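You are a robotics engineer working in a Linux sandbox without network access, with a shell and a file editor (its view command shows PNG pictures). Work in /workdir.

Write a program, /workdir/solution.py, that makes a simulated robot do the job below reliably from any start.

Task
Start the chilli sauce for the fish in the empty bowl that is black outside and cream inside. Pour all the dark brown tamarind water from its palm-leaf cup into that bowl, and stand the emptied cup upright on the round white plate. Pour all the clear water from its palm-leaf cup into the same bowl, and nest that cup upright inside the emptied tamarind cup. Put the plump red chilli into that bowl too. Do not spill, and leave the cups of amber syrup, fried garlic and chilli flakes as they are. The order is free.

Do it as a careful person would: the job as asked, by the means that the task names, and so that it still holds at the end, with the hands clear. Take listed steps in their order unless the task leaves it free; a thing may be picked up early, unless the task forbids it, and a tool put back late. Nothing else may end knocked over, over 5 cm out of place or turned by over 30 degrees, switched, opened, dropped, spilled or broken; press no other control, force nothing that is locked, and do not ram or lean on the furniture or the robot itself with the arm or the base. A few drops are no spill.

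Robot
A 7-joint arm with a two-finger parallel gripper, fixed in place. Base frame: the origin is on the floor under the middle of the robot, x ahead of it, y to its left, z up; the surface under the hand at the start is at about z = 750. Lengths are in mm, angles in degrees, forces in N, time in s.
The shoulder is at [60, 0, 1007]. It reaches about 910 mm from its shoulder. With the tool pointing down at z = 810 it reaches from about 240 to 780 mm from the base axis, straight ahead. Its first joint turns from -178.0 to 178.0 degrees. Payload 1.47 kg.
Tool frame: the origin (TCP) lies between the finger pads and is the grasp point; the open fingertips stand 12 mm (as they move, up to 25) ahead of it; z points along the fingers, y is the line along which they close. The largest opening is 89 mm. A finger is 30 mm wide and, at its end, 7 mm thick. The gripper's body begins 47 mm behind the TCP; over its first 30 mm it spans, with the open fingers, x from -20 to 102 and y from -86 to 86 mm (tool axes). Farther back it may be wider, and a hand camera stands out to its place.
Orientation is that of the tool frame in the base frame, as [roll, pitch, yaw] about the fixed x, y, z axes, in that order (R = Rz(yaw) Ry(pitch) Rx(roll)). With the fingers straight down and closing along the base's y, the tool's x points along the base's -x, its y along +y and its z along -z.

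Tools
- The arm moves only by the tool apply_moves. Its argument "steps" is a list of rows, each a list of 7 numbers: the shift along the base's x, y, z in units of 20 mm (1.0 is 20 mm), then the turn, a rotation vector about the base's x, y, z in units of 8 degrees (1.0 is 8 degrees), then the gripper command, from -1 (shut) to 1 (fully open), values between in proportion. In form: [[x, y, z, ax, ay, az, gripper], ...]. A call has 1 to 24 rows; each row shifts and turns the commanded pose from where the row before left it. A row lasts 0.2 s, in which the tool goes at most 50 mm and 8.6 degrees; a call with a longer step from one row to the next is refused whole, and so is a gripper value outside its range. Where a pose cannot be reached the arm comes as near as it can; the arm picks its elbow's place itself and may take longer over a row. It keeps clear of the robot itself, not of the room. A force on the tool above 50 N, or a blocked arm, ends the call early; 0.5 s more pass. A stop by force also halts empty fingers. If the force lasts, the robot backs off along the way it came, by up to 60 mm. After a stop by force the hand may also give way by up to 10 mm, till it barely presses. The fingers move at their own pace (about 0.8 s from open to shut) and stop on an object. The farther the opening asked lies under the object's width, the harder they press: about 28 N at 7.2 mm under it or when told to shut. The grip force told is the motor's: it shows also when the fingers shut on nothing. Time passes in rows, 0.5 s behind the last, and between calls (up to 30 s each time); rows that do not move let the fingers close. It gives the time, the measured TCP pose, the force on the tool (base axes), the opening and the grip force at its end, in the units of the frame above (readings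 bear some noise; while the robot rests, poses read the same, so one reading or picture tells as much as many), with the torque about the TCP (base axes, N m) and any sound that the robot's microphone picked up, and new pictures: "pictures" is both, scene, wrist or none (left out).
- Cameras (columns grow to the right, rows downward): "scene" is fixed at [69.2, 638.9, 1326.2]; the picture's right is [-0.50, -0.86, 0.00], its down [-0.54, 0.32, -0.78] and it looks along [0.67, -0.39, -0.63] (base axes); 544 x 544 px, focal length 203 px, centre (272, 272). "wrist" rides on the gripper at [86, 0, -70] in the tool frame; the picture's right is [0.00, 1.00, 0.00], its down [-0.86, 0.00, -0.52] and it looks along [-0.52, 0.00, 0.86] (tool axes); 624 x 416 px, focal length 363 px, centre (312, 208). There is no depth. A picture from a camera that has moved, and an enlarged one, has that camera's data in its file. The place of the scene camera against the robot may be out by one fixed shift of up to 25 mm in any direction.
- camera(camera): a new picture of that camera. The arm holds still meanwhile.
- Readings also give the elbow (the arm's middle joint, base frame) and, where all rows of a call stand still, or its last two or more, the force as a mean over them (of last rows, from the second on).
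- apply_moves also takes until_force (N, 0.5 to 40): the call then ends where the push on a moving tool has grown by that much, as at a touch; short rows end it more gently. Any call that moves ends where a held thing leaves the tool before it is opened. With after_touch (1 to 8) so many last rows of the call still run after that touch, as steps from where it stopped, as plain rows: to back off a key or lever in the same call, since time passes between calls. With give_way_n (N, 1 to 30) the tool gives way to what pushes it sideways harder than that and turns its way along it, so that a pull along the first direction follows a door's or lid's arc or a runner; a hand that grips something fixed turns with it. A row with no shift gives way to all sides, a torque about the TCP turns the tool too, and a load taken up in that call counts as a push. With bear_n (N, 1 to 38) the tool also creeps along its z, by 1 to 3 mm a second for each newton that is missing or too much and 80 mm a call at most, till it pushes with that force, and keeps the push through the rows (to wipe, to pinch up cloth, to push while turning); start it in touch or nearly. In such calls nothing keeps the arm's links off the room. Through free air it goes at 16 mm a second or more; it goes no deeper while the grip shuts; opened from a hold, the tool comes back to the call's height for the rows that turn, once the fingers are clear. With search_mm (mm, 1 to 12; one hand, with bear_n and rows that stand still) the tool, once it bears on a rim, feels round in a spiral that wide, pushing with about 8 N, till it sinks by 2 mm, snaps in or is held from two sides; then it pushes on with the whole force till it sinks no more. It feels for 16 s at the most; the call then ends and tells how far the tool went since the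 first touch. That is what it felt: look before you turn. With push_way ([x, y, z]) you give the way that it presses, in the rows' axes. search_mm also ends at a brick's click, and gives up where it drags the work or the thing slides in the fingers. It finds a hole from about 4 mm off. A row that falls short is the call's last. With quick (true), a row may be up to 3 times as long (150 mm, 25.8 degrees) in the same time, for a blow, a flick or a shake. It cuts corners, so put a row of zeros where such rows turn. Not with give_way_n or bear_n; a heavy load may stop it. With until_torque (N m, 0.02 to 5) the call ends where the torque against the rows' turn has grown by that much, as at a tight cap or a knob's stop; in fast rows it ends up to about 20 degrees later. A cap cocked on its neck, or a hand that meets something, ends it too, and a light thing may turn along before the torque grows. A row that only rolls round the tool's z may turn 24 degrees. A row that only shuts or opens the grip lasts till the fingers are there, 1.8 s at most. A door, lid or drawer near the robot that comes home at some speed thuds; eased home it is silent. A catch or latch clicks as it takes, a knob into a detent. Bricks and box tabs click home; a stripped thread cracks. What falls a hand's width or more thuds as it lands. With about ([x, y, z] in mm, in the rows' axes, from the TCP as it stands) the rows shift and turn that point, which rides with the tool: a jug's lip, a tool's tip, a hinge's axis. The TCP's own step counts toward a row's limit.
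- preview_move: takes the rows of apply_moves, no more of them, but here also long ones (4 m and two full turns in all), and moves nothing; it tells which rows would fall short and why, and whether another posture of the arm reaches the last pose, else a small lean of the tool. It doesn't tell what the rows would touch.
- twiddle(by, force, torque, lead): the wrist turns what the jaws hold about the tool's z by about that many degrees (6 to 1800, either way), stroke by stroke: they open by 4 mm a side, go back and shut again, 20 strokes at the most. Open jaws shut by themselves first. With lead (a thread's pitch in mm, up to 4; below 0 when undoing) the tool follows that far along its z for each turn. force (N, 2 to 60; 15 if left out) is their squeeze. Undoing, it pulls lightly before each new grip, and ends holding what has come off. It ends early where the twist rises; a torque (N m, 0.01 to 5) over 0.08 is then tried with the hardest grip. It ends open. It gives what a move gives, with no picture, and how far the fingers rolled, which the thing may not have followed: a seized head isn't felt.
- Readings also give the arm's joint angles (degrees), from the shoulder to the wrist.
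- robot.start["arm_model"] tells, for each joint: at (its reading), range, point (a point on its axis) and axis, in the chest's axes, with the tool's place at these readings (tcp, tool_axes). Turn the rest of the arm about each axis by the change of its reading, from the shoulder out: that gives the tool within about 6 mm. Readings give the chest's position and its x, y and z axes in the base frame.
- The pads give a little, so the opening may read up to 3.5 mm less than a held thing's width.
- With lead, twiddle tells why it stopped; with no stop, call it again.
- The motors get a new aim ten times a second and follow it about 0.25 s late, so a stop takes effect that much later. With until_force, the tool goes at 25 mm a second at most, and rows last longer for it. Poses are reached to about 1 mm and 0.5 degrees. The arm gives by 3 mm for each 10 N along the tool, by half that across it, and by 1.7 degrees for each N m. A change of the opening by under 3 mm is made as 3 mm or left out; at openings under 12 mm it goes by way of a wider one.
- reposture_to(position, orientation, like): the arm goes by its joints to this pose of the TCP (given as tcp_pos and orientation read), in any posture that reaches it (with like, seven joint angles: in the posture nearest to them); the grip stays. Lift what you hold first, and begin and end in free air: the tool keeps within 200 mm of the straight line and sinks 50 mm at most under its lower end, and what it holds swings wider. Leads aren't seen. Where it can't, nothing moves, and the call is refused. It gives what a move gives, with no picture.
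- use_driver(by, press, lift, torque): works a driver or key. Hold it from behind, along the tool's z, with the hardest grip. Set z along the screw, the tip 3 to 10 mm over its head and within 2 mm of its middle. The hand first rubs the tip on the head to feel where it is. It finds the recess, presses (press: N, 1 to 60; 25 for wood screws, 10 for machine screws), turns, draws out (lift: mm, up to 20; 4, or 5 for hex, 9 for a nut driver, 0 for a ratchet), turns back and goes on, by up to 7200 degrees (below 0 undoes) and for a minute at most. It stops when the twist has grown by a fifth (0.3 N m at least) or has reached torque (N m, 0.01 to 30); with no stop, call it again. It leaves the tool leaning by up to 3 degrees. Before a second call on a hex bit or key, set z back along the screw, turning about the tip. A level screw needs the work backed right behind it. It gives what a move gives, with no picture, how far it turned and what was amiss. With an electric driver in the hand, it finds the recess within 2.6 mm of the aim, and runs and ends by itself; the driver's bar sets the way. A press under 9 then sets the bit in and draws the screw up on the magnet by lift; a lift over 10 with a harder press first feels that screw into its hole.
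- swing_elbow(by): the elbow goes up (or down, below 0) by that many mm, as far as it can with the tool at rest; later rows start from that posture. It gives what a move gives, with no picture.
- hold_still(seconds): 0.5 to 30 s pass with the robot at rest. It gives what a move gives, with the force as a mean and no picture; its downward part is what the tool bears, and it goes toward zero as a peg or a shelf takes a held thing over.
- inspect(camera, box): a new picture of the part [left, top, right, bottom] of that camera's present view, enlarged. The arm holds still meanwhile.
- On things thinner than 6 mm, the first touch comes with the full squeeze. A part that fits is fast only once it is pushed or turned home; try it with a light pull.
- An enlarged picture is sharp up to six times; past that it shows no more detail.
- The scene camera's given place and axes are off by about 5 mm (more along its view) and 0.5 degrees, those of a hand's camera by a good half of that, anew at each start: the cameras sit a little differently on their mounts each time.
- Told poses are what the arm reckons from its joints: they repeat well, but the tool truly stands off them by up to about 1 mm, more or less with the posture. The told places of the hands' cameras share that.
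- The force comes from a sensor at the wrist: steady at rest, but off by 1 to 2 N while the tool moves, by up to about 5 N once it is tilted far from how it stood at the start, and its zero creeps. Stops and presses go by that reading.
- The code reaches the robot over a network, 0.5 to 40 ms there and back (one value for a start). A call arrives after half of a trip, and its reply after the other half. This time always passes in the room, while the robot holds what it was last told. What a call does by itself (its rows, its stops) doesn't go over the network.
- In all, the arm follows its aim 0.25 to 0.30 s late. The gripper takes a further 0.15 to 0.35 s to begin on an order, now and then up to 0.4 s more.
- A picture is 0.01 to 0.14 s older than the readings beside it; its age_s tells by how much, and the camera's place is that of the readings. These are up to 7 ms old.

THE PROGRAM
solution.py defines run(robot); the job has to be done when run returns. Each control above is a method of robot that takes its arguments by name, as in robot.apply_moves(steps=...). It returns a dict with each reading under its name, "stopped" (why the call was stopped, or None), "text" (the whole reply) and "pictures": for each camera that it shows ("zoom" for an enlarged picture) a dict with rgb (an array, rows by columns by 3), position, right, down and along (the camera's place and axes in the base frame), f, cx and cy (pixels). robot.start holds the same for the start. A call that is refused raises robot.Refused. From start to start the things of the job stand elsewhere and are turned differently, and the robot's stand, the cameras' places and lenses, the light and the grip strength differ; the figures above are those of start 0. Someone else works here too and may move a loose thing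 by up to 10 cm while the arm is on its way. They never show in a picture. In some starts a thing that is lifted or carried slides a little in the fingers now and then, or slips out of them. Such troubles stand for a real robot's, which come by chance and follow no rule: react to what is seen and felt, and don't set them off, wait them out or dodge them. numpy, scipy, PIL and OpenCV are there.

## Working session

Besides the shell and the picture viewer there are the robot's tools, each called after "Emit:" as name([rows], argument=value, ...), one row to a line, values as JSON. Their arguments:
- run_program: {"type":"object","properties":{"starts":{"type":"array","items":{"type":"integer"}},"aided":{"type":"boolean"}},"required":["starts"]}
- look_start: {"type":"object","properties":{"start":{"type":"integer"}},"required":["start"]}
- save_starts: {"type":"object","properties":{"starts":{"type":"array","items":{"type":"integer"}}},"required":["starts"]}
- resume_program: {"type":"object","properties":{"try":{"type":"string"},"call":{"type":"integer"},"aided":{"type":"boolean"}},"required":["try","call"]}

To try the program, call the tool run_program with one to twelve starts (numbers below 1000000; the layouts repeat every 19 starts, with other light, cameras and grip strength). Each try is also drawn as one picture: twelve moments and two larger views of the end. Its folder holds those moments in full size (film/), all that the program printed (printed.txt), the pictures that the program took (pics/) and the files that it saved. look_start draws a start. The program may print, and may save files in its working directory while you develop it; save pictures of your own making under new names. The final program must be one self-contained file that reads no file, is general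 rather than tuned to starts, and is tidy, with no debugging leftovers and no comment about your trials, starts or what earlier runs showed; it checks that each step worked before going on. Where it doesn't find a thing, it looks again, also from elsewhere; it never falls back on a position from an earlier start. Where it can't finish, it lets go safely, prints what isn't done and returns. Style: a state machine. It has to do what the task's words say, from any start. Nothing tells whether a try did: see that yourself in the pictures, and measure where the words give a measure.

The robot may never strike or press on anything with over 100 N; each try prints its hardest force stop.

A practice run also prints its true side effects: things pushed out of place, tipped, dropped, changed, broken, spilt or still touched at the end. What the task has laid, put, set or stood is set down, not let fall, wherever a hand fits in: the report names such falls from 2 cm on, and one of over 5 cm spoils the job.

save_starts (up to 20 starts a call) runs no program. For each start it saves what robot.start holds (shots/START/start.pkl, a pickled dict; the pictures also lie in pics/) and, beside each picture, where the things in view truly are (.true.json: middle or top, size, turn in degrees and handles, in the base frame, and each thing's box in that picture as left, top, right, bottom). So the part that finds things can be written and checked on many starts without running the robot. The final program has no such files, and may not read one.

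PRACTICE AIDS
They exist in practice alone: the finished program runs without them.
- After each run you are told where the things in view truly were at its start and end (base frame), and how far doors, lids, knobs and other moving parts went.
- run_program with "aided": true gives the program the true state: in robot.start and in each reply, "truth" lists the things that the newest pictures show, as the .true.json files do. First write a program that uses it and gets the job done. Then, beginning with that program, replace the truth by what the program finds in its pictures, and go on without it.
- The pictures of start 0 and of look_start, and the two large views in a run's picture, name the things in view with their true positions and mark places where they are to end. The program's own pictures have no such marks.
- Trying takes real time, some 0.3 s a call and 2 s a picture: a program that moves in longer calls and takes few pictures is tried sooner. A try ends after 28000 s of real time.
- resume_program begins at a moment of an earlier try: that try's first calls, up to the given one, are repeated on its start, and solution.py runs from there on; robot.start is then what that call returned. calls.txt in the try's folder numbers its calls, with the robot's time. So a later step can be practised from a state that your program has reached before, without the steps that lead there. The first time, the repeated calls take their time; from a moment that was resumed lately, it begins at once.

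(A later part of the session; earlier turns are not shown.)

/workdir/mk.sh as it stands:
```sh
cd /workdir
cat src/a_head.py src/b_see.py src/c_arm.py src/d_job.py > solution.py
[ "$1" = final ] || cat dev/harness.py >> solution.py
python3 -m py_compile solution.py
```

```bash
cd /workdir && cat src/d_job.py
```

```text
# ---------------------------------------------------------------- the job

CUPS = ("tamarind", "water")
CLEAR = 842.0                                   # whatever travels keeps its underside above this
SURVEY = [np.array([490.0, y, TABLE]) for y in (150.0, 470.0, -170.0)]
POURS = ((80.0, 1.5), (90.0, 4.0))              # tilt and seconds; the second only if something is left
GOALS = {
    "chilli placed": "the chilli is not in the bowl",
    "tamarind empty": "the tamarind water is not all in the bowl",
    "tamarind placed": "the tamarind cup does not stand on the plate",
    "water empty": "the clear water is not all in the bowl",
    "water placed": "the water cup is not nested in the tamarind cup",
    "water upright": "the water cup was not seen to come to rest upright",
}
MOST_PICKS = 8                                  # of any one thing


class Job:
    """The state machine. Each state is a method that checks its own work and returns the next state."""

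    def __init__(self, robot):
        self.arm = Arm(robot)
        self.things = {}                        # the latest sight of each thing
        self.done = set()
        self.tries = Counter()
        self.item = None                        # what is being handled
        self.flip = 0.0                         # 180 when the held cup's high end is at the heading
        self.grip_width = OPEN                  # the opening when the held cup was gripped
        self.roll = 0.0                         # how far it has rolled since
        self.gripped = None                     # a picture of it just after that, and its rim's points then
        self.view = None                        # the latest picture

    def run(self):
        state = self.survey
        while state is not None:
            try:
                state = state()
            except (Setback, ValueError, cv2.error) as setback:     # the last two: a picture that fits nothing
                print(f"{state.__name__}: {setback}")
                state = self.recover(state, setback)
        for goal, lack in GOALS.items():
            if goal not in self.done:
                print(f"Not done: {lack}.")

    def recover(self, failed, setback):
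        """Back off into free air and choose the state to go on with."""
        arm = self.arm
        self.tries[failed.__name__, self.item] += 1
        again = self.tries[failed.__name__, self.item] < 3
        if isinstance(setback, Dropped):
            self.things[self.item] = Thing(self.item, arm.pose.at_height(TABLE).at)
            if self.item in CUPS and f"{self.item} poured" not in self.done:
                print(f"The {self.item} cup was full when it fell; some may have been spilt.")
        try:
            self.back_off()
        except Setback as trouble:
            print(f"back_off: {trouble}")
        if failed == self.retire:
            return self.retire if again else None
        if failed == self.survey:
            return self.survey if again else self.retire
        if not arm.holding:
            return self.check if failed != self.check or again else self.retire
        if again and failed != self.pick:
            return failed
        return self.park if failed != self.park else self.retire

    # ------------------------------------------------------------ states

    def survey(self):
        """Photograph the table from above, calibrate the camera on the cloth and note where things are."""
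        arm = self.arm
        views = [arm.look()]
        arm.grip(OPEN)
        for place in SURVEY:
            pose = self.viewpoint(place, 520.0, 180.0, CAMERA_LEAN, CAMERA_LEAN)
            if place is SURVEY[0]:
                arm.reposture(pose)
            else:
                arm.move(pose)
            views.append(arm.look())
        arm.mount_error = measure_mount_error(views)
        seen = [thing for view in views[1:] for thing in (
            find_cups(view, WORK_AREA) + find_dishes(view, "bowl", WORK_AREA) + find_dishes(view, "plate", WORK_AREA)
            + find_chillies(view, WORK_AREA) + find_bottles(view))]
        for kind in {thing.kind for thing in seen}:
            self.things[kind] = best([thing for thing in seen if thing.kind == kind])
        return self.choose

    def choose(self):
        """Take up the next part of the job that is still open."""
        self.item = self.next_item()
        self.tries[self.item] += 1
        return self.pick if self.item else self.check

    def pick(self):
        """Find the item, grip it from above and lift it."""
        arm, kind = self.arm, self.item
        opening = 52.0 if kind == "chilli" else OPEN
        arm.grip(opening)
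        thing, grasp, height = self.search(kind, 230.0), None, 55.0
        for _ in range(8):
            grasp = self.plan_grasp(thing, opening, near=grasp)
            self.travel(grasp.shifted(UP * height))
            nearer = self.spot(kind, self.look(), thing.at) if height > 40 else self.sight_again(thing, 4.0)
            if nearer and height < 40:
                break
            height = 36.0 if nearer and apart(nearer.at, thing.at) < 8 else 55.0
            thing = nearer or self.search(kind, 260.0)
        else:
            raise Setback(f"the {kind} does not stay in one place")
        if arm.lower(grasp, step=4.0) and arm.pose.at[2] > grasp.at[2] + 4:
            raise Setback("the fingers met something on the way down")
        if not arm.close_on(GRIP_WIDTH[kind], gently=kind == "chilli"):
            raise Setback(f"the fingers did not close on the {kind}")
        self.flip = 0.0 if abs(wrap(thing.yaw - grasp.yaw)) < 90 else 180.0
        self.grip_width, self.roll = arm.opening, 0.0
        across = heading(grasp.yaw + 90)
        arm.take_up(Pose(thing.at + across * ((arm.pose.at - thing.at) @ across), grasp.yaw))
        self.gripped = self.portrait()
        del self.things[kind]
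        arm.move(arm.pose.at_height(CLEAR), speed=70.0)
        if kind == "chilli":
            return self.lay_chilli
        if f"{kind} poured" not in self.done:
            return self.pour
        return self.stand if kind == "tamarind" else self.nest

    def lay_chilli(self):
        """Lower the chilli into the bowl until it touches, and let go."""
        arm = self.arm

        def stages(bowl):
            over = self.first_reachable(Pose(bowl.at + UP * (CLEAR - TABLE), arm.outward(bowl.at, twist), pitch)
                                        for pitch in (0, -6, -12) for twist in (0, 30, -30))
            return over.shifted(UP * 15), over.shifted(UP * -12)

        self.approach("bowl", stages)
        arm.lower(arm.pose.at_height(TABLE + 8), force=2.5)
        arm.let_go(40.0)
        arm.move(arm.pose.at_height(CLEAR + 40))
        self.inspect_bowl()
        return self.choose

    def pour(self):
        """Tip the cup over its end, with the lip above the middle of the bowl, until it is empty."""
        arm, kind = self.arm, self.item

        def stages(bowl):
            level = self.plan_pour(bowl)(0.0)
            return level.shifted(heading(level.yaw) * 30 + UP * 15), level

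        tipped = self.plan_pour(self.approach("bowl", stages))
        for tilt, seconds in POURS:
            arm.follow(lambda share: tipped(tilt * share), speed=60.0, spin=11.0)
            arm.wait(seconds)
            arm.follow(lambda share: tipped(tilt * (1 - share)), speed=120.0, spin=25.0)
            self.level_cup()
            if not holds_liquid(arm.look(), self.held_rim, arm.pose):
                self.done.add(f"{kind} empty")
                break
        self.done.add(f"{kind} poured")
        return self.stand if kind == "tamarind" else self.park

    def stand(self):
        """Stand the emptied tamarind cup on the flat middle of the plate."""
        arm = self.arm

        def stages(plate):
            seat = self.first_reachable(Pose(arm.handier(plate.at, 25.0), arm.outward(plate.at, twist))
                                        for twist in (90, -90, 60, -60, 30, -30, 0))
            return seat.at_height(PLATE_FLOOR + 60), seat.at_height(PLATE_FLOOR + 25)

        self.approach("plate", stages)
        self.touch_down(PLATE_FLOOR)
        self.release(PLATE_FLOOR)
        self.inspect_plate()
        return self.choose

    def park(self):
        """Set the held thing down on bare cloth near the plate, to be picked up afresh."""
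        arm = self.arm
        places = [np.array([x, y, TABLE]) for x in range(330, 581, 25) for y in range(-200, 451, 25)]
        goal = self.things["plate"].at if "plate" in self.things else arm.pose.at

        def merit(place):
            gaps = [apart(place, thing.at) - OBSTACLES[kind][0]
                    for kind, thing in self.things.items() if kind in OBSTACLES]
            return min(gaps + [85.0]) - 0.1 * apart(place, goal)

        for _ in range(4):
            place = max(places, key=merit)
            self.look_from(place, 300.0)
            view = self.look()
            free = [spot for spot in places if apart(spot, place) < 80 and is_bare(view, spot, 65.0)]
            if free:
                place = max(free, key=merit)
                self.travel(self.first_reachable(Pose(place + UP * 25, arm.outward(place, twist))
                                                 for twist in (0, 45, -45, 90, -90)))
                self.level_cup()
                self.touch_down(TABLE)
                self.release(TABLE)
                return self.choose
            places = [spot for spot in places if apart(spot, place) > 80]
        raise Setback("there is no free place on the table")

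    def nest(self):
        """Seat the emptied water cup in the tamarind cup, pointing the same way.

        A cup that is let go askew or above its seat may jump, so one that has slid or does not seat is gripped anew.
        """
        def stages(lower):
            seat = self.first_reachable(Pose(lower.at, lower.yaw + self.flip + more) for more in (0, 180))
            return seat.at_height(NEST_FLOOR + 75), seat.at_height(NEST_FLOOR + 45)

        if "tamarind placed" not in self.done:
            return self.park
        may_regrip = self.tries["water"] < MOST_PICKS
        self.approach("tamarind", stages)
        if may_regrip and not self.looks_as_in(self.gripped, grain=1):
            return self.park
        self.centre_lower_cup()
        if may_regrip and not self.looks_as_in(self.gripped, grain=1):
            return self.park
        seated = self.touch_down(NEST_FLOOR) < 1.5 and self.looks_as_in(self.gripped, grain=1)
        if may_regrip and not seated:
            return self.park
        self.note("water upright", self.release(NEST_FLOOR))
        self.inspect_plate()
        return self.choose

    def check(self):
        """Look at the bowl and the plate; whatever is not as it should be is taken up again."""
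        self.inspect_bowl()
        self.inspect_plate()
        return self.choose if self.next_item() else self.retire

    def retire(self):
        """Let go of anything still held, as low as it goes, and take the hand up out of the way."""
        arm = self.arm
        if arm.holding:
            arm.lower(arm.pose.at_height(TABLE - 5))
            arm.let_go(arm.opening + 20)
        self.back_off()
        self.look_from(SURVEY[0], 450.0)
        return None

    # ------------------------------------------------------------ handling

    def next_item(self):
        for item in ("chilli",) + CUPS:
            waiting = item == "water" and "water poured" in self.done and "tamarind placed" not in self.done
            if f"{item} placed" not in self.done and not waiting and self.tries[item] < MOST_PICKS:
                return item
        return None

    def approach(self, kind, stages):
        """Carry the load through stages(vessel), making sure at each that the vessel stays put; returns it."""
        vessel = self.things.get(kind) or self.search(kind, 250.0)
        for _ in range(4):
            sight = vessel
            for stage, slack in enumerate((8.0, 4.0) if SHAPES[kind].round else (4.0, 4.0)):
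                self.level_cup()
                self.travel(stages(vessel)[stage])
                sight = self.sight_again(sight, slack)
                if sight is None:
                    break
            else:
                self.level_cup()
                return vessel
            vessel = self.search(kind, 250.0)
        raise Setback(f"the {kind} does not stay in one place")

    def level_cup(self):
        """Allow for a held cup having rolled between the fingers, which narrows their opening."""
        arm = self.arm
        if self.item not in CUPS:
            return
        size = float(np.degrees(np.arccos(min(arm.opening / self.grip_width, 1.0))))
        if abs(size - abs(self.roll)) < 10:
            return
        pose = arm.pose
        guesses = []
        for roll in (size, -size):
            rolled = replace(pose, roll=pose.roll + roll - self.roll)
            guesses.append(rolled.shifted(pose.points(UP * 30) - rolled.points(UP * 30)))
        first = fits_better(arm.look(), *map(self.held_points, guesses))
        self.roll = size if first else -size
        arm.take_up(guesses[0 if first else 1])
        arm.move(pose, speed=60.0, spin=20.0)

    def centre_lower_cup(self):
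        """Sway the held cup just above its seat, less each time, which nudges the lower cup into line."""
        arm = self.arm
        over = arm.pose.at_height(NEST_FLOOR + 3.8)
        ways = np.array([(1, 0, 0), (-1, 0, 0), (0, 0, 0), (0, 0.8, 0), (0, -0.8, 0), (0, 0, 0)])
        if not arm.lower(over.shifted(UP * 5)):
            arm.feel([over] + [replace(over, at=over.points(size * way)) for size in (5, 3.5, 2) for way in ways], 4.0)

    def touch_down(self, floor):
        """Lower the held thing until it rests, trying again after an early touch; tells its height over the floor."""
        for _ in range(3):
            self.arm.lower(self.arm.pose.at_height(floor - 4), force=2.5, step=1.0)
            height = self.arm.pose.at[2] - floor
            if height < 0.8:
                break
        if height > 22:
            raise Setback("something is in the way of the load")
        return height

    def release(self, floor):
        """Let go of the thing that stands on this floor and lift the hand off; tells whether it kept still."""
        arm = self.arm
        self.things[self.item] = Thing(self.item, arm.pose.at_height(floor).at, arm.pose.yaw + self.flip)
        standing = self.portrait()
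        arm.let_go(arm.opening + 20)
        kept_still = self.looks_as_in(standing, grain=3)
        arm.move(arm.pose.shifted(UP * 60), speed=120.0)
        arm.grip(OPEN)
        return kept_still

    def back_off(self):
        """Go straight up out of whatever is near, and hold the hand or its load level."""
        arm = self.arm
        if not arm.holding and arm.reading["grasp_force"] > 1.0:
            arm.let_go(min(arm.opening + 20, OPEN))
        pose = arm.pose
        arm.move(pose.shifted(UP * max(10.0, CLEAR - self.underside(pose))), speed=80.0)
        if arm.holding:
            arm.move(Pose(arm.pose.at, pose.yaw), speed=80.0, spin=20.0)

    # ------------------------------------------------------------ looking

    def look(self):
        """A picture with the held thing masked out."""
        self.view = self.arm.look()
        if self.arm.holding:
            self.view.hide(self.held_points(self.arm.pose), margin=6)
        return self.view

    @property
    def held_rim(self):
        if self.item == "chilli":
            return np.array([(x, y, 9.0) for x in (-55, 55) for y in (-22, 22)])
        return SHAPES[self.item].rim @ turn(self.flip).T

    def held_points(self, pose):
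        return pose.points(np.vstack([self.held_rim, self.held_rim * (0.45, 0.55, 0.0)]))

    def portrait(self):
        """A picture of the held thing, and points round its inside."""
        return self.arm.look(), self.arm.pose.points(self.held_rim * (0.95, 0.9, 1.0))

    def looks_as_in(self, portrait, grain):
        """Whether the thing between the fingers still looks as in this portrait."""
        before, points = portrait
        return likeness(before, self.arm.look(), points, grain) > 0.3

    def spot(self, kind, view, near):
        """The thing of this kind in this view, near a place or anywhere; None if it does not show."""
        area = WORK_AREA if near is None else around(near, 130.0)
        if kind == "chilli":
            found = find_chillies(view, area)
        elif kind not in CUPS:
            found = find_dishes(view, kind, area)
        elif f"{kind} poured" not in self.done:
            found = [cup for cup in find_cups(view, area) if cup.kind == kind]
        else:
            found = find_emptied_cups(view, kind, PLATE_FLOOR, area) + find_emptied_cups(view, kind, TABLE, area)
            found = [cup for cup in found if (cup.at[2] > TABLE) == self.is_at("plate", cup.at, 80.0)
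                     and not (kind == "water" and self.is_at("tamarind", cup.at, 30.0))]
        if found:
            self.things[kind] = best(found)
        return best(found)

    def is_at(self, kind, place, reach):
        return kind in self.things and apart(place, self.things[kind].at) < reach

    def sight_again(self, thing, slack):
        """The thing as a new picture shows it, if it is still within slack of its place."""
        view = self.look()
        if thing.kind == "chilli":
            again = best(find_chillies(view, around(thing.at, 30.0)))
        else:
            again = refit(view, view.contrast(thing.at[2]), thing)
        there = again and again.support > 0.65 and again.seen > 0.12 and apart(again.at, thing.at) < slack
        return again if there else None

    def search(self, kind, distance):
        """Look closely at a thing; if it is not there, look from higher up and then over the whole table."""
        for _ in range(3):
            if kind in self.things:
                place = self.things[kind].at
                self.look_from(place + UP * 30, distance)
                thing = self.spot(kind, self.look(), place)
                if thing and apart(thing.at, place) < 45:
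                    return thing
                if thing:
                    continue
            last = [self.things.pop(kind).at] if kind in self.things else []
            for place in last + SURVEY:
                self.look_from(place, 400.0)
                if self.spot(kind, self.look(), None):
                    break
            else:
                break
        raise Setback(f"the {kind} cannot be found")

    def inspect_bowl(self):
        bowl = self.search("bowl", 240.0)
        self.note("chilli placed", chilli_shows_in(self.view, bowl))

    def inspect_plate(self):
        plate = self.search("plate", 270.0)
        cup = best(find_emptied_cups(self.view, "tamarind", PLATE_FLOOR, around(plate.at, 50.0)))
        self.note("tamarind placed", cup is not None)
        self.note("water placed", cup is not None and gap_share(self.view, cup) > 0.2)
        if cup:
            self.things["tamarind"] = cup

    def note(self, goal, holds):
        (self.done.add if holds else self.done.discard)(goal)

    # ------------------------------------------------------------ planning

    def clearance(self, pose, opening=None, but=()):
        """The least gap between the hand in this pose and the things on the table."""
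        points = self.arm.hand(pose, opening)
        gaps = [np.inf]
        for kind, thing in self.things.items():
            if kind in OBSTACLES and kind not in but:
                radius, top = OBSTACLES[kind]
                aside = np.linalg.norm(points[:, :2] - thing.at[:2], axis=1) - radius
                gaps.append(np.maximum(aside, points[:, 2] - top - (thing.at[2] - TABLE)).min())
        return float(min(gaps))

    def first_reachable(self, poses, gap=12.0):
        for pose in poses:
            if self.arm.reaches(pose) and self.clearance(pose, but=("plate", "bowl") + CUPS) > gap:
                return pose
        raise Setback("the place is out of reach")

    def viewpoint(self, place, distance, yaw, pitch, off_axis):
        """The pose that has the place in view, off_axis degrees from the fingers' direction."""
        pose = Pose(np.zeros(3), yaw, pitch)
        tcp, tool_axes = self.arm.hold.tool(pose)
        ray = turn(0.0, -off_axis) @ UP
        return replace(pose, at=place - tool_axes @ (CAMERA + distance * ray) - tcp)

    def look_from(self, place, distance):
        """Bring the camera about this far from the place; a held cup stays level."""
        arm = self.arm
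        lean = float(np.interp(apart(place, arm.joints.shoulder), [330, 520], [0, 25]))
        pitches = [0.0] if arm.holding and self.item in CUPS else [lean, lean + 12, lean - 12]
        now = float(np.clip(arm.twist(arm.pose), -90, 90)) if arm.holding else 0.0
        off_axis = 15.0 if arm.holding else 25.0
        poses = (self.viewpoint(place, distance + further, arm.outward(place, twist), pitch, off_axis)
                 for further in (0, 50, -50, -100) for pitch in pitches for twist in (now, 0, 45, -45, 90, -90))
        self.travel(self.first_reachable((pose for pose in poses if self.underside(pose) > CLEAR - 12), gap=35.0))

    def underside(self, pose):
        points = self.arm.hand(pose)
        if self.arm.holding:
            points = np.vstack([points, self.held_points(pose)])
        return float(points[:, 2].min())

    def travel(self, goal):
        """Go to the goal above everything low and round the bottle."""
        arm = self.arm
        speed = 110.0 if arm.holding else 220.0

        def raised(pose):
            return pose.shifted(UP * max(0.0, CLEAR - 12 - self.underside(pose)))

        short = 35.0 if self.underside(goal) > CLEAR - 20 else 15.0
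        if apart(arm.pose.at, goal.at) < short and abs(wrap(arm.pose.yaw - goal.yaw)) < 15:
            arm.move(goal, speed)
            return
        if raised(arm.pose).at[2] > arm.pose.at[2] + 3:
            arm.move(raised(arm.pose), speed)
        start, end = arm.pose, raised(goal)

        def room(tuck):
            return min(self.clearance(arm.between(start, end, share, tuck), but=set(OBSTACLES) - {"bottle"})
                       for share in np.linspace(0.1, 0.9, 9))

        arm.move(end, speed, tuck=max((0.0, 60.0, 130.0), key=lambda tuck: min(room(tuck), 40.0)))
        if end.at[2] > goal.at[2] + 0.5:
            arm.move(goal, speed)

    def plan_grasp(self, thing, opening, near=None):
        """The grip across the thing that leans least, keeps clear of its neighbours and can be lifted."""
        arm = self.arm
        to_nest = thing.kind == "water" and "water poured" in self.done
        at = thing.at + UP * (NEST_GRIP_HEIGHT if to_nest else GRIP_HEIGHT[thing.kind])
        leans = sorted(((pitch, roll) for pitch in range(-12, 13, 3) for roll in range(-6, 7, 3)),
                       key=lambda lean: abs(lean[0]) + 3 * abs(lean[1]))
        options = []
        for yaw in (thing.yaw, thing.yaw + 180.0):
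            if near is not None and abs(wrap(yaw - near.yaw)) > 90:
                continue
            for pitch, roll in leans:
                pose = Pose(at, yaw, pitch, roll)
                if abs(arm.twist(pose)) < 160 and arm.reaches(pose) and arm.reaches(pose.shifted(UP * (CLEAR - TABLE))):
                    room = self.clearance(pose, opening, but=(thing.kind,))
                    cost = abs(pitch) + 3 * abs(roll) + abs(arm.twist(pose)) / 20 + 3 * max(0.0, 12 - room)
                    options.append((cost, pose))
                    break
        if not options:
            raise Setback(f"the {thing.kind} is out of reach")
        return min(options, key=lambda option: option[0])[1]

    def plan_pour(self, bowl):
        """The held cup's pose for each tilt, facing a way in which the arm can tip it as far as possible."""
        arm = self.arm
        lip = max(self.held_rim, key=lambda point: point[0])
        aim = arm.handier(bowl.at, 18.0)

        def facing(yaw, most):
            def tipped(tilt):
                tilt = min(tilt, most)
                height = np.interp(tilt, [0, 35, 80], [CLEAR - 8 + lip[2], 835, 828])
                ahead = heading(yaw) * np.interp(tilt, [0, 20], [22, 0])
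                return Pose(aim + ahead + UP * (height - TABLE) - turn(yaw, tilt) @ lip, yaw, tilt)
            return tipped

        side = 1.0 if arm.twist(arm.pose) > -20 else -1.0
        for most, _ in reversed(POURS):
            for twist in (90, 105, 75, 120, 60, -90, -105, -75, -120, -60):
                tipped = facing(arm.outward(aim, side * twist), most)
                poses = [tipped(tilt) for tilt in (0, 30, 60, most)]
                if all(arm.reaches(pose) and self.clearance(pose, but=("bowl",)) > 15 for pose in poses):
                    return tipped
        raise Setback("the arm cannot tip the cup over the bowl")


def run(robot):
    Job(robot).run()
```

```bash
cd /workdir && ls -la --time-style=full-iso runs | tail -10; ls -la --time-style=full-iso src solution.py; cat src/b_see.py; cat dev/harness.py
```

```text
drwxr-xr-x   4 agent agent 4096 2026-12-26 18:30:15.179692248 +0000 062_start26
drwxr-xr-x   4 agent agent 4096 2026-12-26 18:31:44.459696014 +0000 062_start27
drwxr-xr-x   4 agent agent 4096 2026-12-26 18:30:08.171691953 +0000 062_start46
drwxr-xr-x   4 agent agent 4096 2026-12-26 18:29:23.747690079 +0000 062_start7
drwxr-xr-x   4 agent agent 4096 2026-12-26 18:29:59.167691573 +0000 062_start8
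drwxr-xr-x   4 agent agent 4096 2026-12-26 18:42:08.167722321 +0000 063_start1
drwxr-xr-x   4 agent agent 4096 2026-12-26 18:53:22.115750747 +0000 064_start7
drwxr-xr-x   4 agent agent 4096 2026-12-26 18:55:31.759756215 +0000 065_start7
drwxr-xr-x   4 agent agent 4096 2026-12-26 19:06:17.311783443 +0000 066_start7
drwxr-xr-x   4 agent agent 4096 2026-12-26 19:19:22.987816582 +0000 067_start1
-rw-r--r-- 1 agent agent 59976 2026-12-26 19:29:36.462427069 +0000 solution.py

src:
total 72
drwxr-xr-x 2 agent agent  4096 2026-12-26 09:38:01.796585954 +0000 .
drwxr-xr-x 9 agent agent  4096 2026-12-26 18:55:59.852343138 +0000 ..
-rw-r--r-- 1 agent agent  3931 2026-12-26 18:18:37.487495665 +0000 a_head.py
-rw-r--r-- 1 agent agent 18916 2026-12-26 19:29:36.455349354 +0000 b_see.py
-rw-r--r-- 1 agent agent 12047 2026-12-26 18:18:37.487348725 +0000 c_arm.py
-rw-r--r-- 1 agent agent 25082 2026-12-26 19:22:09.263594888 +0000 d_job.py
# ---------------------------------------------------------------- seeing

class View:
    """A picture with its camera, and the parts of it that the hand hides."""

    def __init__(self, picture, mount_error):
        self.rgb = cv2.GaussianBlur(picture["rgb"].astype(np.float32), (0, 0), 0.7)
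        self.told_eye = np.array(picture["position"], float)
        self.told_axes = np.array([picture[k] for k in ("right", "down", "along")], float)
        self.f = picture["f"]
        self.centre = np.array([picture["cx"], picture["cy"]]) - 0.5
        self.hidden = np.zeros(self.rgb.shape[:2], np.uint8)
        self.remount(mount_error)

    def remount(self, error):
        """Allow for the camera sitting off on its mount: a shift and a turn, both in its own axes."""
        self.eye = self.told_eye + error[:3] @ self.told_axes
        self.axes = Rotation.from_rotvec(error[3:], degrees=True).as_matrix() @ self.told_axes

    def depth(self, points):
        return np.maximum((points - self.eye) @ self.axes[2], 1.0)

    def project(self, points):
        return (points - self.eye) @ self.axes[:2].T * (self.f / self.depth(points))[..., None] + self.centre

    def on_level(self, uv, z):
        rays = np.c_[(uv - self.centre) / self.f, np.ones(len(uv))] @ self.axes
        return self.eye + rays * ((z - self.eye[2]) / rays[:, 2:])

    def silhouette(self, points):
        hull = cv2.convexHull(self.project(points).round().astype(np.int32))
        return cv2.fillConvexPoly(np.zeros_like(self.hidden), hull, 1)

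    def hide(self, points, margin=3):
        self.hidden |= cv2.dilate(self.silhouette(points), disc(2 * margin))

    def pixels(self, image, uv):
        """The image at these pixel places; NaN where they are hidden or outside the picture."""
        uv = np.ascontiguousarray(uv, np.float32)
        grid = uv.reshape(len(uv), -1, 2)
        values = cv2.remap(image, grid, None, cv2.INTER_LINEAR)
        unseen = cv2.remap(self.hidden, grid, None, cv2.INTER_NEAREST, borderValue=1)
        values[unseen > 0] = np.nan
        return values.reshape(uv.shape[:-1] + image.shape[2:])

    def colours(self, points):
        values = self.pixels(self.rgb, self.project(points))
        return values[np.isfinite(values[..., 0])]

    def plan(self, image, z, area, step):
        """The image as seen from straight above in the plane at height z, and the place of each cell."""
        x, y = np.meshgrid(np.arange(area[0], area[1], step), np.arange(area[2], area[3], step), indexing="ij")
        places = np.stack([x, y, np.full_like(x, z)], -1)
        return self.pixels(image, self.project(places)), places

    def paleness(self):
        """High on the cream and white things, low on the cloth."""
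        pale = self.rgb[..., :2].min(-1)
        return pale / max(float(np.percentile(pale, 97)), 1.0)

    def yellowness(self):
        """High on palm leaf, low on white china and on the cloth."""
        smooth = cv2.GaussianBlur(self.rgb, (0, 0), 0.8)
        return 4.0 * (smooth[..., :2].min(-1) - smooth[..., 2]) / (smooth.max(-1) + 40)

    def contrast(self, foot):
        """The image in which a vessel with its foot at this height stands out."""
        return self.paleness() if foot == TABLE else self.yellowness()

    def redness(self):
        return np.log((self.rgb[..., 0] + 12) / (self.rgb[..., 1] + 12))


def around(place, reach):
    return place[0] - reach, place[0] + reach, place[1] - reach, place[1] + reach


def disc(size):
    size = 2 * int(size / 2) + 1
    return cv2.getStructuringElement(cv2.MORPH_ELLIPSE, (size, size))


def matching_spots(first, second, reach):
    """Pixel places of the same spots of the tablecloth in two views, which disagree by less than reach."""
    step, patch = 1.25, 22
    play = int(reach / step)
    plans = [view.plan(view.rgb[..., 1].copy(), TABLE, WORK_AREA, step) for view in (first, second)]
    (a, places), (b, _) = plans
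    here, there = [], []
    for i in range(patch + play, a.shape[0] - patch - play, 30):
        for j in range(patch + play, a.shape[1] - patch - play, 30):
            spot = a[i - patch:i + patch + 1, j - patch:j + patch + 1]
            field = b[i - patch - play:i + patch + play + 1, j - patch - play:j + patch + play + 1]
            if not np.isfinite(spot.sum() + field.sum()) or np.abs(np.diff(spot)).mean() < 4:
                continue
            match = cv2.matchTemplate(field, spot, cv2.TM_CCOEFF_NORMED)
            u, v = np.unravel_index(match.argmax(), match.shape)
            if match[u, v] < 0.7 or min(u, v) == 0 or max(u, v) == 2 * play:
                continue
            fine = [(c[0] - c[2]) / (2 * (c[0] - 2 * c[1] + c[2]) - 1e-9)
                    for c in (match[u - 1:u + 2, v], match[u, v - 1:v + 2])]
            here.append(places[i, j])
            there.append(places[i, j] + np.r_[(np.add((u, v), fine) - play) * step, 0])
    return first.project(np.reshape(here, (-1, 3))), second.project(np.reshape(there, (-1, 3)))


def measure_mount_error(views):
    """The wrist camera's mounting error that makes these views agree about the most spots of the tablecloth.

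    The cloth's pattern repeats, so the search is narrow and begins from several guesses.
    """
    usual = np.array([3.0, 3.0, 3.0, 0.3, 0.3, 0.3])

    def remount(error):
        for view in views:
            view.remount(error)

    def misses(error, pairs):
        remount(error)
        gaps = [(a.on_level(ua, TABLE) - b.on_level(ub, TABLE))[:, :2].ravel() for a, b, ua, ub in pairs]
        return np.concatenate(gaps + [error / usual])

    def settle(error):
        for reach in (16.0, 8.0):
            remount(error)
            pairs = [(a, b, *matching_spots(a, b, reach)) for i, a in enumerate(views) for b in views[i + 1:]]
            error = least_squares(misses, error, loss="soft_l1", f_scale=0.5, x_scale=usual, args=(pairs,)).x
        return int(np.sum(np.abs(misses(error, pairs)) < 0.6)), error

    guesses = [np.array([x, y, 0.0, 0.0, 0.0, 0.0]) for x, y in ((0, 0), (6, 6), (6, -6), (-6, 6), (-6, -6))]
    error = max(map(settle, guesses), key=lambda outcome: outcome[0])[1]
    remount(error)
    return error


def likely_places(view, image, shape, foot, area, most):
    """Rough (x, y, yaw) of places where the image is high just inside the shape's rim and low just outside."""
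    step = 4.0 if shape.round else 2.5
    border = shape.length / 2 + 14
    plan, places = view.plan(image, foot + shape.height, np.add(area, [-border, border] * 2), step)
    seen = np.isfinite(plan).astype(np.float32)
    plan = cv2.morphologyEx(np.nan_to_num(plan, nan=9.0), cv2.MORPH_OPEN, disc(3)) * seen
    half = int(border / step)
    yaws = [0] if shape.round else range(0, 180, 15)
    scores = []
    for yaw in yaws:
        mask = np.zeros((2 * half + 1,) * 2, np.uint8)
        outline = (shape.rim @ turn(yaw).T)[:, 1::-1] / step + half
        cv2.fillPoly(mask, [(outline * 16).astype(np.int32)], 1, shift=4)
        inset = (ndimage.distance_transform_edt(mask) - ndimage.distance_transform_edt(1 - mask)) * step
        means, shares = [], []
        for band in ((inset > 0) & (inset <= 9), (inset < 0) & (inset >= -9)):
            kernel = band.astype(np.float32) / band.sum()
            shares.append(cv2.filter2D(seen, -1, kernel, borderType=cv2.BORDER_CONSTANT))
            means.append(cv2.filter2D(plan, -1, kernel, borderType=cv2.BORDER_CONSTANT) / (shares[-1] + 0.05))
        scores.append((means[0] - means[1]) * (np.minimum(*shares) > (0.25 if shape.round else 0.5)))
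    top = np.max(scores, 0)
    peaks = np.argwhere((top == ndimage.maximum_filter(top, int(40 / step))) & (top > 0.1))
    peaks = sorted(map(tuple, peaks), key=lambda cell: -top[cell])[:most]
    return [(*places[cell][:2], yaws[int(np.argmax([s[cell] for s in scores]))]) for cell in peaks]


def fit_outline(view, image, outline, guess, slack, spans):
    """Move outline(parameters) onto the edges where the image falls off outward; little slack holds one back.

    Returns the parameters, the share of the visible outline that lies on an edge, and the visible share.
    """
    guess = fitted = np.array(guess, float)
    for span in spans:
        points = outline(fitted)
        uv = view.project(points)
        scale = (view.f / view.depth(points))[:, None]
        along = np.roll(uv, -1, 0) - np.roll(uv, 1, 0)
        along /= np.linalg.norm(along, axis=1, keepdims=True) + 1e-9
        out = along[:, ::-1] * (-1, 1)
        pitch, side = 0.25, int(np.clip(span, 2.0, 4.0) / 0.25)
        offsets = np.arange(-int(span / pitch) - side, int(span / pitch) + side + 1) * pitch
        line = uv[:, None] + (out * scale)[:, None] * offsets[:, None]
        profile = np.mean([view.pixels(image, line + (along * scale * s)[:, None]) for s in (-1.2, 0, 1.2)], 0)
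        visible = np.isfinite(profile).all(1)
        taper = np.linspace(0.3, 1.0, side)
        kernel = np.r_[taper, 0, -taper[::-1]] / taper.sum()
        fall = ndimage.correlate1d(np.nan_to_num(profile), kernel, axis=1)[:, side:-side]
        offsets = offsets[side:-side]
        pick = np.argmax(fall * np.exp(-0.5 * (offsets / span) ** 2), 1)
        edge = visible & (fall[np.arange(len(pick)), pick] > 0.07) & (np.abs(offsets[pick]) < span - pitch)
        if edge.sum() < 10:
            return fitted, 0.0, float(visible.mean())
        target = uv + out * scale * offsets[pick][:, None]

        def misses(parameters):
            off = ((view.project(outline(parameters)) - target) * out / scale).sum(1)
            return np.r_[off[edge], (parameters - guess) / slack]

        fitted = least_squares(misses, fitted, loss="cauchy", f_scale=max(span / 4, 0.6), max_nfev=12).x
    on_edge = np.exp(-0.5 * (misses(fitted)[:edge.sum()] / (0.6 * spans[-1])) ** 2)
    return fitted, float(on_edge.sum() / visible.sum()), float(visible.mean())


def refit(view, image, thing):
    """The thing, moved to where its rim fits the picture best; the rim may seem a little high or low."""
    shape, foot = SHAPES[thing.kind], thing.at[2]

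    def outline(parameters):
        x, y, yaw, rise = parameters
        return shape.rim @ turn(yaw).T + (x, y, foot + 7.0 * np.tanh(rise / 7.0))

    spans = (9.0, 5.0, 3.5) if shape.round else (7.0, 4.0, 2.5, 2.0)
    (x, y, yaw, _), support, seen = fit_outline(
        view, image, outline, (*thing.at[:2], thing.yaw, 0.0), (1e3, 1e3, 1e3, 0.7), spans)
    return Thing(thing.kind, np.array([x, y, foot]), wrap(yaw), support, seen)


def fit_vessel(view, image, kind, foot, guess):
    """The vessel of this kind that fits best near the guess (x, y, yaw), whichever way it points."""
    fits = []
    for turns in [(0,)] if SHAPES[kind].round else [(0, 180), (25, 205, -25, 155)]:
        fits += [refit(view, image, Thing(kind, np.array([*guess[:2], foot]), guess[2] + more)) for more in turns]
        fit = max(fits, key=lambda thing: thing.support)
        if not 0.3 < fit.support < 0.85:
            break
    return fit


def cup_contents(view, cup):
    """What a cup holds, from the colour in its middle as a share of its wall's colour; None if hidden."""
    rim = SHAPES[cup.kind].rim
    wall = view.colours(cup.points(rim * (0.88, 0.88, 0.9)))
    middle = view.colours(cup.points(np.vstack([rim * (s, s, 0) + UP * 16 for s in (0.1, 0.2, 0.3, 0.38)])))
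    if len(wall) < 10 or len(middle) < 150:
        return None
    cream = np.percentile(wall, 70, axis=0)
    red, green, blue = np.median(middle, 0) / cream
    grain = np.median(np.abs(middle[4:, 1] - middle[:-4, 1])) / cream[1]
    if cream[:2].min() < 0.4 * np.percentile(view.rgb[::4, ::4, 1], 97):
        return None
    if grain > 0.035:
        return "garlic"
    if red < 0.55 and green < 0.85 * red + 0.07:
        return "tamarind"
    if blue < 0.85 * red:
        return "syrup"
    return "water" if blue > 1.02 * red and green < 0.9 else "nothing"


def find_cups(view, area):
    """The cups that stand on the table in this area, each named after what it holds."""
    image = view.paleness()
    cups = []
    for guess in likely_places(view, image, SHAPES["tamarind"], TABLE, area, 8):
        cup = fit_vessel(view, image, "tamarind", TABLE, guess)
        contents = cup_contents(view, cup)
        if contents in SHAPES:
            cup = fit_vessel(view, image, contents, TABLE, (*cup.at[:2], cup.yaw))
            if cup.support > 0.7 and cup.seen > 0.55 and cup_contents(view, cup) == contents:
                cups.append(cup)
    return cups


def find_dishes(view, kind, area):
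    """Bowls or plates in this area: a round rim of the right size with a pale, even lining."""
    image = view.paleness()
    shape = SHAPES[kind]
    dishes = []
    for guess in likely_places(view, image, shape, TABLE, area, 3):
        dish = fit_vessel(view, image, kind, TABLE, guess)
        lining = view.pixels(image, view.project(dish.points(shape.rim * (0.9, 0.9, 1.0))))
        lining = lining[np.isfinite(lining)]
        if dish.support > 0.87 and dish.seen > 0.35 and len(lining) and np.percentile(lining, 20) > 0.5:
            dishes.append(dish)
    return dishes


def find_emptied_cups(view, kind, foot, area):
    """Cups of this kind with nothing dark in them that stand at this height, on the cloth or on the plate."""
    image = view.contrast(foot)
    cups = [fit_vessel(view, image, kind, foot, guess)
            for guess in likely_places(view, image, SHAPES[kind], foot, area, 4)]
    return [cup for cup in cups
            if cup.support > 0.7 and cup.seen > 0.55 and cup_contents(view, cup) in ("nothing", "water")]


def holds_liquid(view, rim, pose):
    """Whether the lower wall of a held cup, on the side that faces the camera, is tinted or darkened."""
    far = rim[rim[:, 0] > 10]
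    lower, upper = (view.colours(pose.points(far * scale)) for scale in ((0.56, 0.6, 0.3), (0.85, 0.85, 0.8)))
    if not (len(lower) and len(upper)):
        return False
    red, green, blue = np.median(lower, 0) / np.median(upper, 0)
    return bool(blue > 1.06 * red or green < 0.47)


def gap_share(view, cup):
    """How much of a cup's rim has the dark gap inside it that a nested cup leaves."""
    rim = SHAPES[cup.kind].rim
    rings = np.stack([cup.points(rim * (s, s, 1.0)) for s in np.linspace(0.78, 1.0, 16)])
    shade = view.pixels(view.paleness(), view.project(rings))
    return float(np.mean(shade.min(0) < 0.7 * np.nanpercentile(shade, 80, axis=0)))


def likeness(before, after, points, grain):
    """How well the markings within these points match in a later picture from the same hand, from 0 to 1.

    A grain of 1 notices a shift by a millimetre; coarser ones overlook more.
    """
    play = 6 * (grain - 1)
    inner = np.s_[play:before.hidden.shape[0] - play, play:before.hidden.shape[1] - play]
    mask = cv2.erode(before.silhouette(points) & (1 - before.hidden), disc(10 * grain)).astype(np.float32)
    shades = [np.log(view.rgb[..., 1] + 10) for view in (before, after)]
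    then, now = (cv2.GaussianBlur(shade, (0, 0), grain) - cv2.GaussianBlur(shade, (0, 0), 3 * grain)
                 for shade in shades)
    return float(cv2.matchTemplate(now, then[inner], cv2.TM_CCORR_NORMED, mask=mask[inner]).max())


def is_bare(view, place, reach):
    """Whether only tablecloth shows round this place."""
    plan, places = view.plan(view.paleness(), TABLE + 10, around(place, reach), 2.5)
    near = np.linalg.norm(places[..., :2] - place[:2], axis=-1) < reach
    solid = cv2.morphologyEx(np.nan_to_num(plan, nan=1.0), cv2.MORPH_OPEN, disc(7))
    return bool(solid[near].max() < 0.55)


def blobs(view, mask, z):
    """Each patch of a mask as points on the level z, with its area in square mm."""
    labels, _ = ndimage.label(mask & (view.hidden == 0))
    for index, box in enumerate(ndimage.find_objects(labels), 1):
        rows, columns = np.nonzero(labels[box] == index)
        if len(rows) > 25:
            points = view.on_level(np.c_[columns + box[1].start, rows + box[0].start], z)
            depth = view.depth(points)
            yield points, float(np.sum(depth ** 3) / view.f ** 2 / abs(view.eye[2] - z))


def inside(area, place):
    return area[0] <= place[0] <= area[1] and area[2] <= place[1] <= area[3]


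def red_mask(view):
    red = (view.redness() > 0.85) & (view.rgb[..., 2] > 0.75 * view.rgb[..., 1])
    return ndimage.binary_fill_holes(cv2.morphologyEx(red.astype(np.uint8), cv2.MORPH_CLOSE, disc(5)))


def find_chillies(view, area, foot=TABLE):
    """Plump red chillies in this area, each by the middle of its body and the way it runs there."""
    chillies = []
    for points, size in blobs(view, red_mask(view), foot + 9.0):
        middle = points.mean(0)
        flat = points[:, :2] - middle[:2]
        way = np.linalg.eigh(flat.T @ flat)[1][:, 1]
        along = flat @ way
        waist = np.abs(along) < 13
        if not (inside(area, middle) and 55 < np.ptp(along) < 100 and 650 < size < 1700 and waist.any()):
            continue
        across = flat @ (-way[1], way[0])
        slope, offset = np.polyfit(along[waist], across[waist], 1)
        if 12 < size / np.ptp(along) < 22 and np.ptp(across[waist]) < 30:
            yaw = np.degrees(np.arctan2(way[1], way[0]) + np.arctan(slope))
            chillies.append(Thing("chilli", middle + (-way[1] * offset, way[0] * offset, -9.0), yaw, seen=size / 1200))
    return chillies


def find_bottles(view):
    """The tall sauce bottle, by the purple band of its label (its purple cap shows farther from the camera)."""
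    white = np.percentile(view.rgb.reshape(-1, 3), 97, axis=0)
    red, green, blue = np.moveaxis((view.rgb + 10) / white, -1, 0)
    purple = ((blue > 1.15 * green) & (blue > 1.1 * red) & (red > 0.93 * green)).astype(np.uint8)
    bottles = []
    for points, size in blobs(view, cv2.morphologyEx(purple, cv2.MORPH_CLOSE, disc(9)) > 0, TABLE + 70):
        label = points.mean(0)
        if size > 150 and inside(WORK_AREA, label):
            behind = (label - view.eye) * (1, 1, 0)
            bottles.append(Thing("bottle", label + 25 * behind / np.linalg.norm(behind) - 70 * UP, seen=size / 1000))
    return sorted(bottles, key=lambda bottle: apart(bottle.at, view.eye))[:1]


def chilli_shows_in(view, bowl):
    patches = blobs(view, red_mask(view), TABLE + 20)
    return sum(size for points, size in patches if apart(points.mean(0), bowl.at) < 50) > 250


def fits_better(view, first, second):
    """Whether the first of two guesses at a held cup's points covers more palm leaf than the second."""
    masks = [view.silhouette(points) > 0 for points in (first, second)]
    leaf = cv2.morphologyEx(view.yellowness() * view.paleness(), cv2.MORPH_OPEN, disc(7))
    return bool(leaf[masks[0] & ~masks[1]].mean() > leaf[masks[1] & ~masks[0]].mean())


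def best(things):
    return max(things, key=lambda thing: thing.support * (1 + thing.seen), default=None)




# ---- development harness
import pickle as _pk
FAULTS={}
class _Spy:
    def __init__(s, robot):
        s._r = robot; s.Refused = robot.Refused; s.start = robot.start; s.log = []; s.n = 0; s.job = None
    def __getattr__(s, name):
        f = getattr(s._r, name)
        def g(**k):
            key=(s.state, s.job.item)
            if name=='apply_moves' and key in FAULTS and s.job.arm.holding:
                FAULTS[key]-=1
                if FAULTS[key]<0:
                    del FAULTS[key]; print('INJECT drop',key,s.n)
                    s._r.apply_moves(steps=[[0,0,0,0,0,0,min(1,2*(s.job.arm.opening+14)/89-1)]])
            r = f(**k); s.n += 1
            j = s.job
            s.log.append(dict(n=s.n, name=name, reply={a: b for a, b in r.items() if a != 'pictures'}, item=j.item, flip=j.flip, hold=(j.arm.hold.shift, j.arm.hold.axes), held=j.arm.holding, err=j.arm.mount_error, state=s.state))
            if r.get('stopped') and 'as much as was asked' not in r['stopped']: print('  #', s.n, 'STOPPED', r['stopped'][:150])
            for line in r['text'].split('\n'):
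                if 'sound' in line or 'out of reach' in line: print('  #', s.n, line[:200])
            return r
        return g
def run(robot):
    np.set_printoptions(suppress=True, precision=1, linewidth=170)
    import builtins, traceback, sys
    f = open('log.txt', 'w')
    global print
    def print(*a):
        t = ' '.join(str(x) for x in a).replace('np.float64', ''); f.write(t + '\n'); f.flush()
        if not t.startswith(' '): builtins.print(t[:200])
    spy = _Spy(robot); job = Job(spy); spy.job = job; spy.state = ''
    for name in ('survey', 'choose', 'pick', 'lay_chilli', 'pour', 'park', 'check', 'retire', 'stand', 'nest'):
        if hasattr(job, name):
            def mk(fn, name):
                def w():
                    spy.state = name; print(' >', name, job.item, 'call', spy.n, 't', job.arm.reading['clock'], 'J', job.arm.reading['joint angles'])
                    return fn()
                w.__name__ = name
                return w
            setattr(job, name, mk(getattr(job, name), name))
    G=globals()
    def wrapf(name,fmt):
        fn=G[name]
        def w(*a,**k):
            r=fn(*a,**k); print('  '+name,spy.n,fmt(r,a)); return r
        G[name]=w
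    wrapf('likeness',lambda r,a:'%d:%.2f'%(a[3],r)); wrapf('gap_share',lambda r,a:'%.2f sup %.2f'%(r,a[1].support)); wrapf('holds_liquid',lambda r,a:r); wrapf('chilli_shows_in',lambda r,a:r)
    def wrapm(name,fmt):
        fn=getattr(job,name)
        def w(*a,**k):
            r=fn(*a,**k); t=fmt(r,a)
            if t: print('  '+name,spy.n,t)
            return r
        setattr(job,name,w)
    wrapm('sight_again',lambda r,a:'%s %.2f %.2f %.1f'%(r.kind,r.support,r.seen,apart(r.at,a[0].at)) if r else 'GONE '+a[0].kind)
    wrapm('touch_down',lambda r,a:'%.1f'%r)
    wrapm('level_cup',lambda r,a:job.roll and 'roll %.0f'%job.roll)
    wrapm('spot',lambda r,a:'%s %.2f %.2f'%(r.kind,r.support,r.seen) if r else 'NONE '+a[0])
    try: job.run()
    finally: _pk.dump(spy.log, open('log.pkl', 'wb'))
```

```bash
cd /workdir && sh mk.sh
```

```text
(no output)
```

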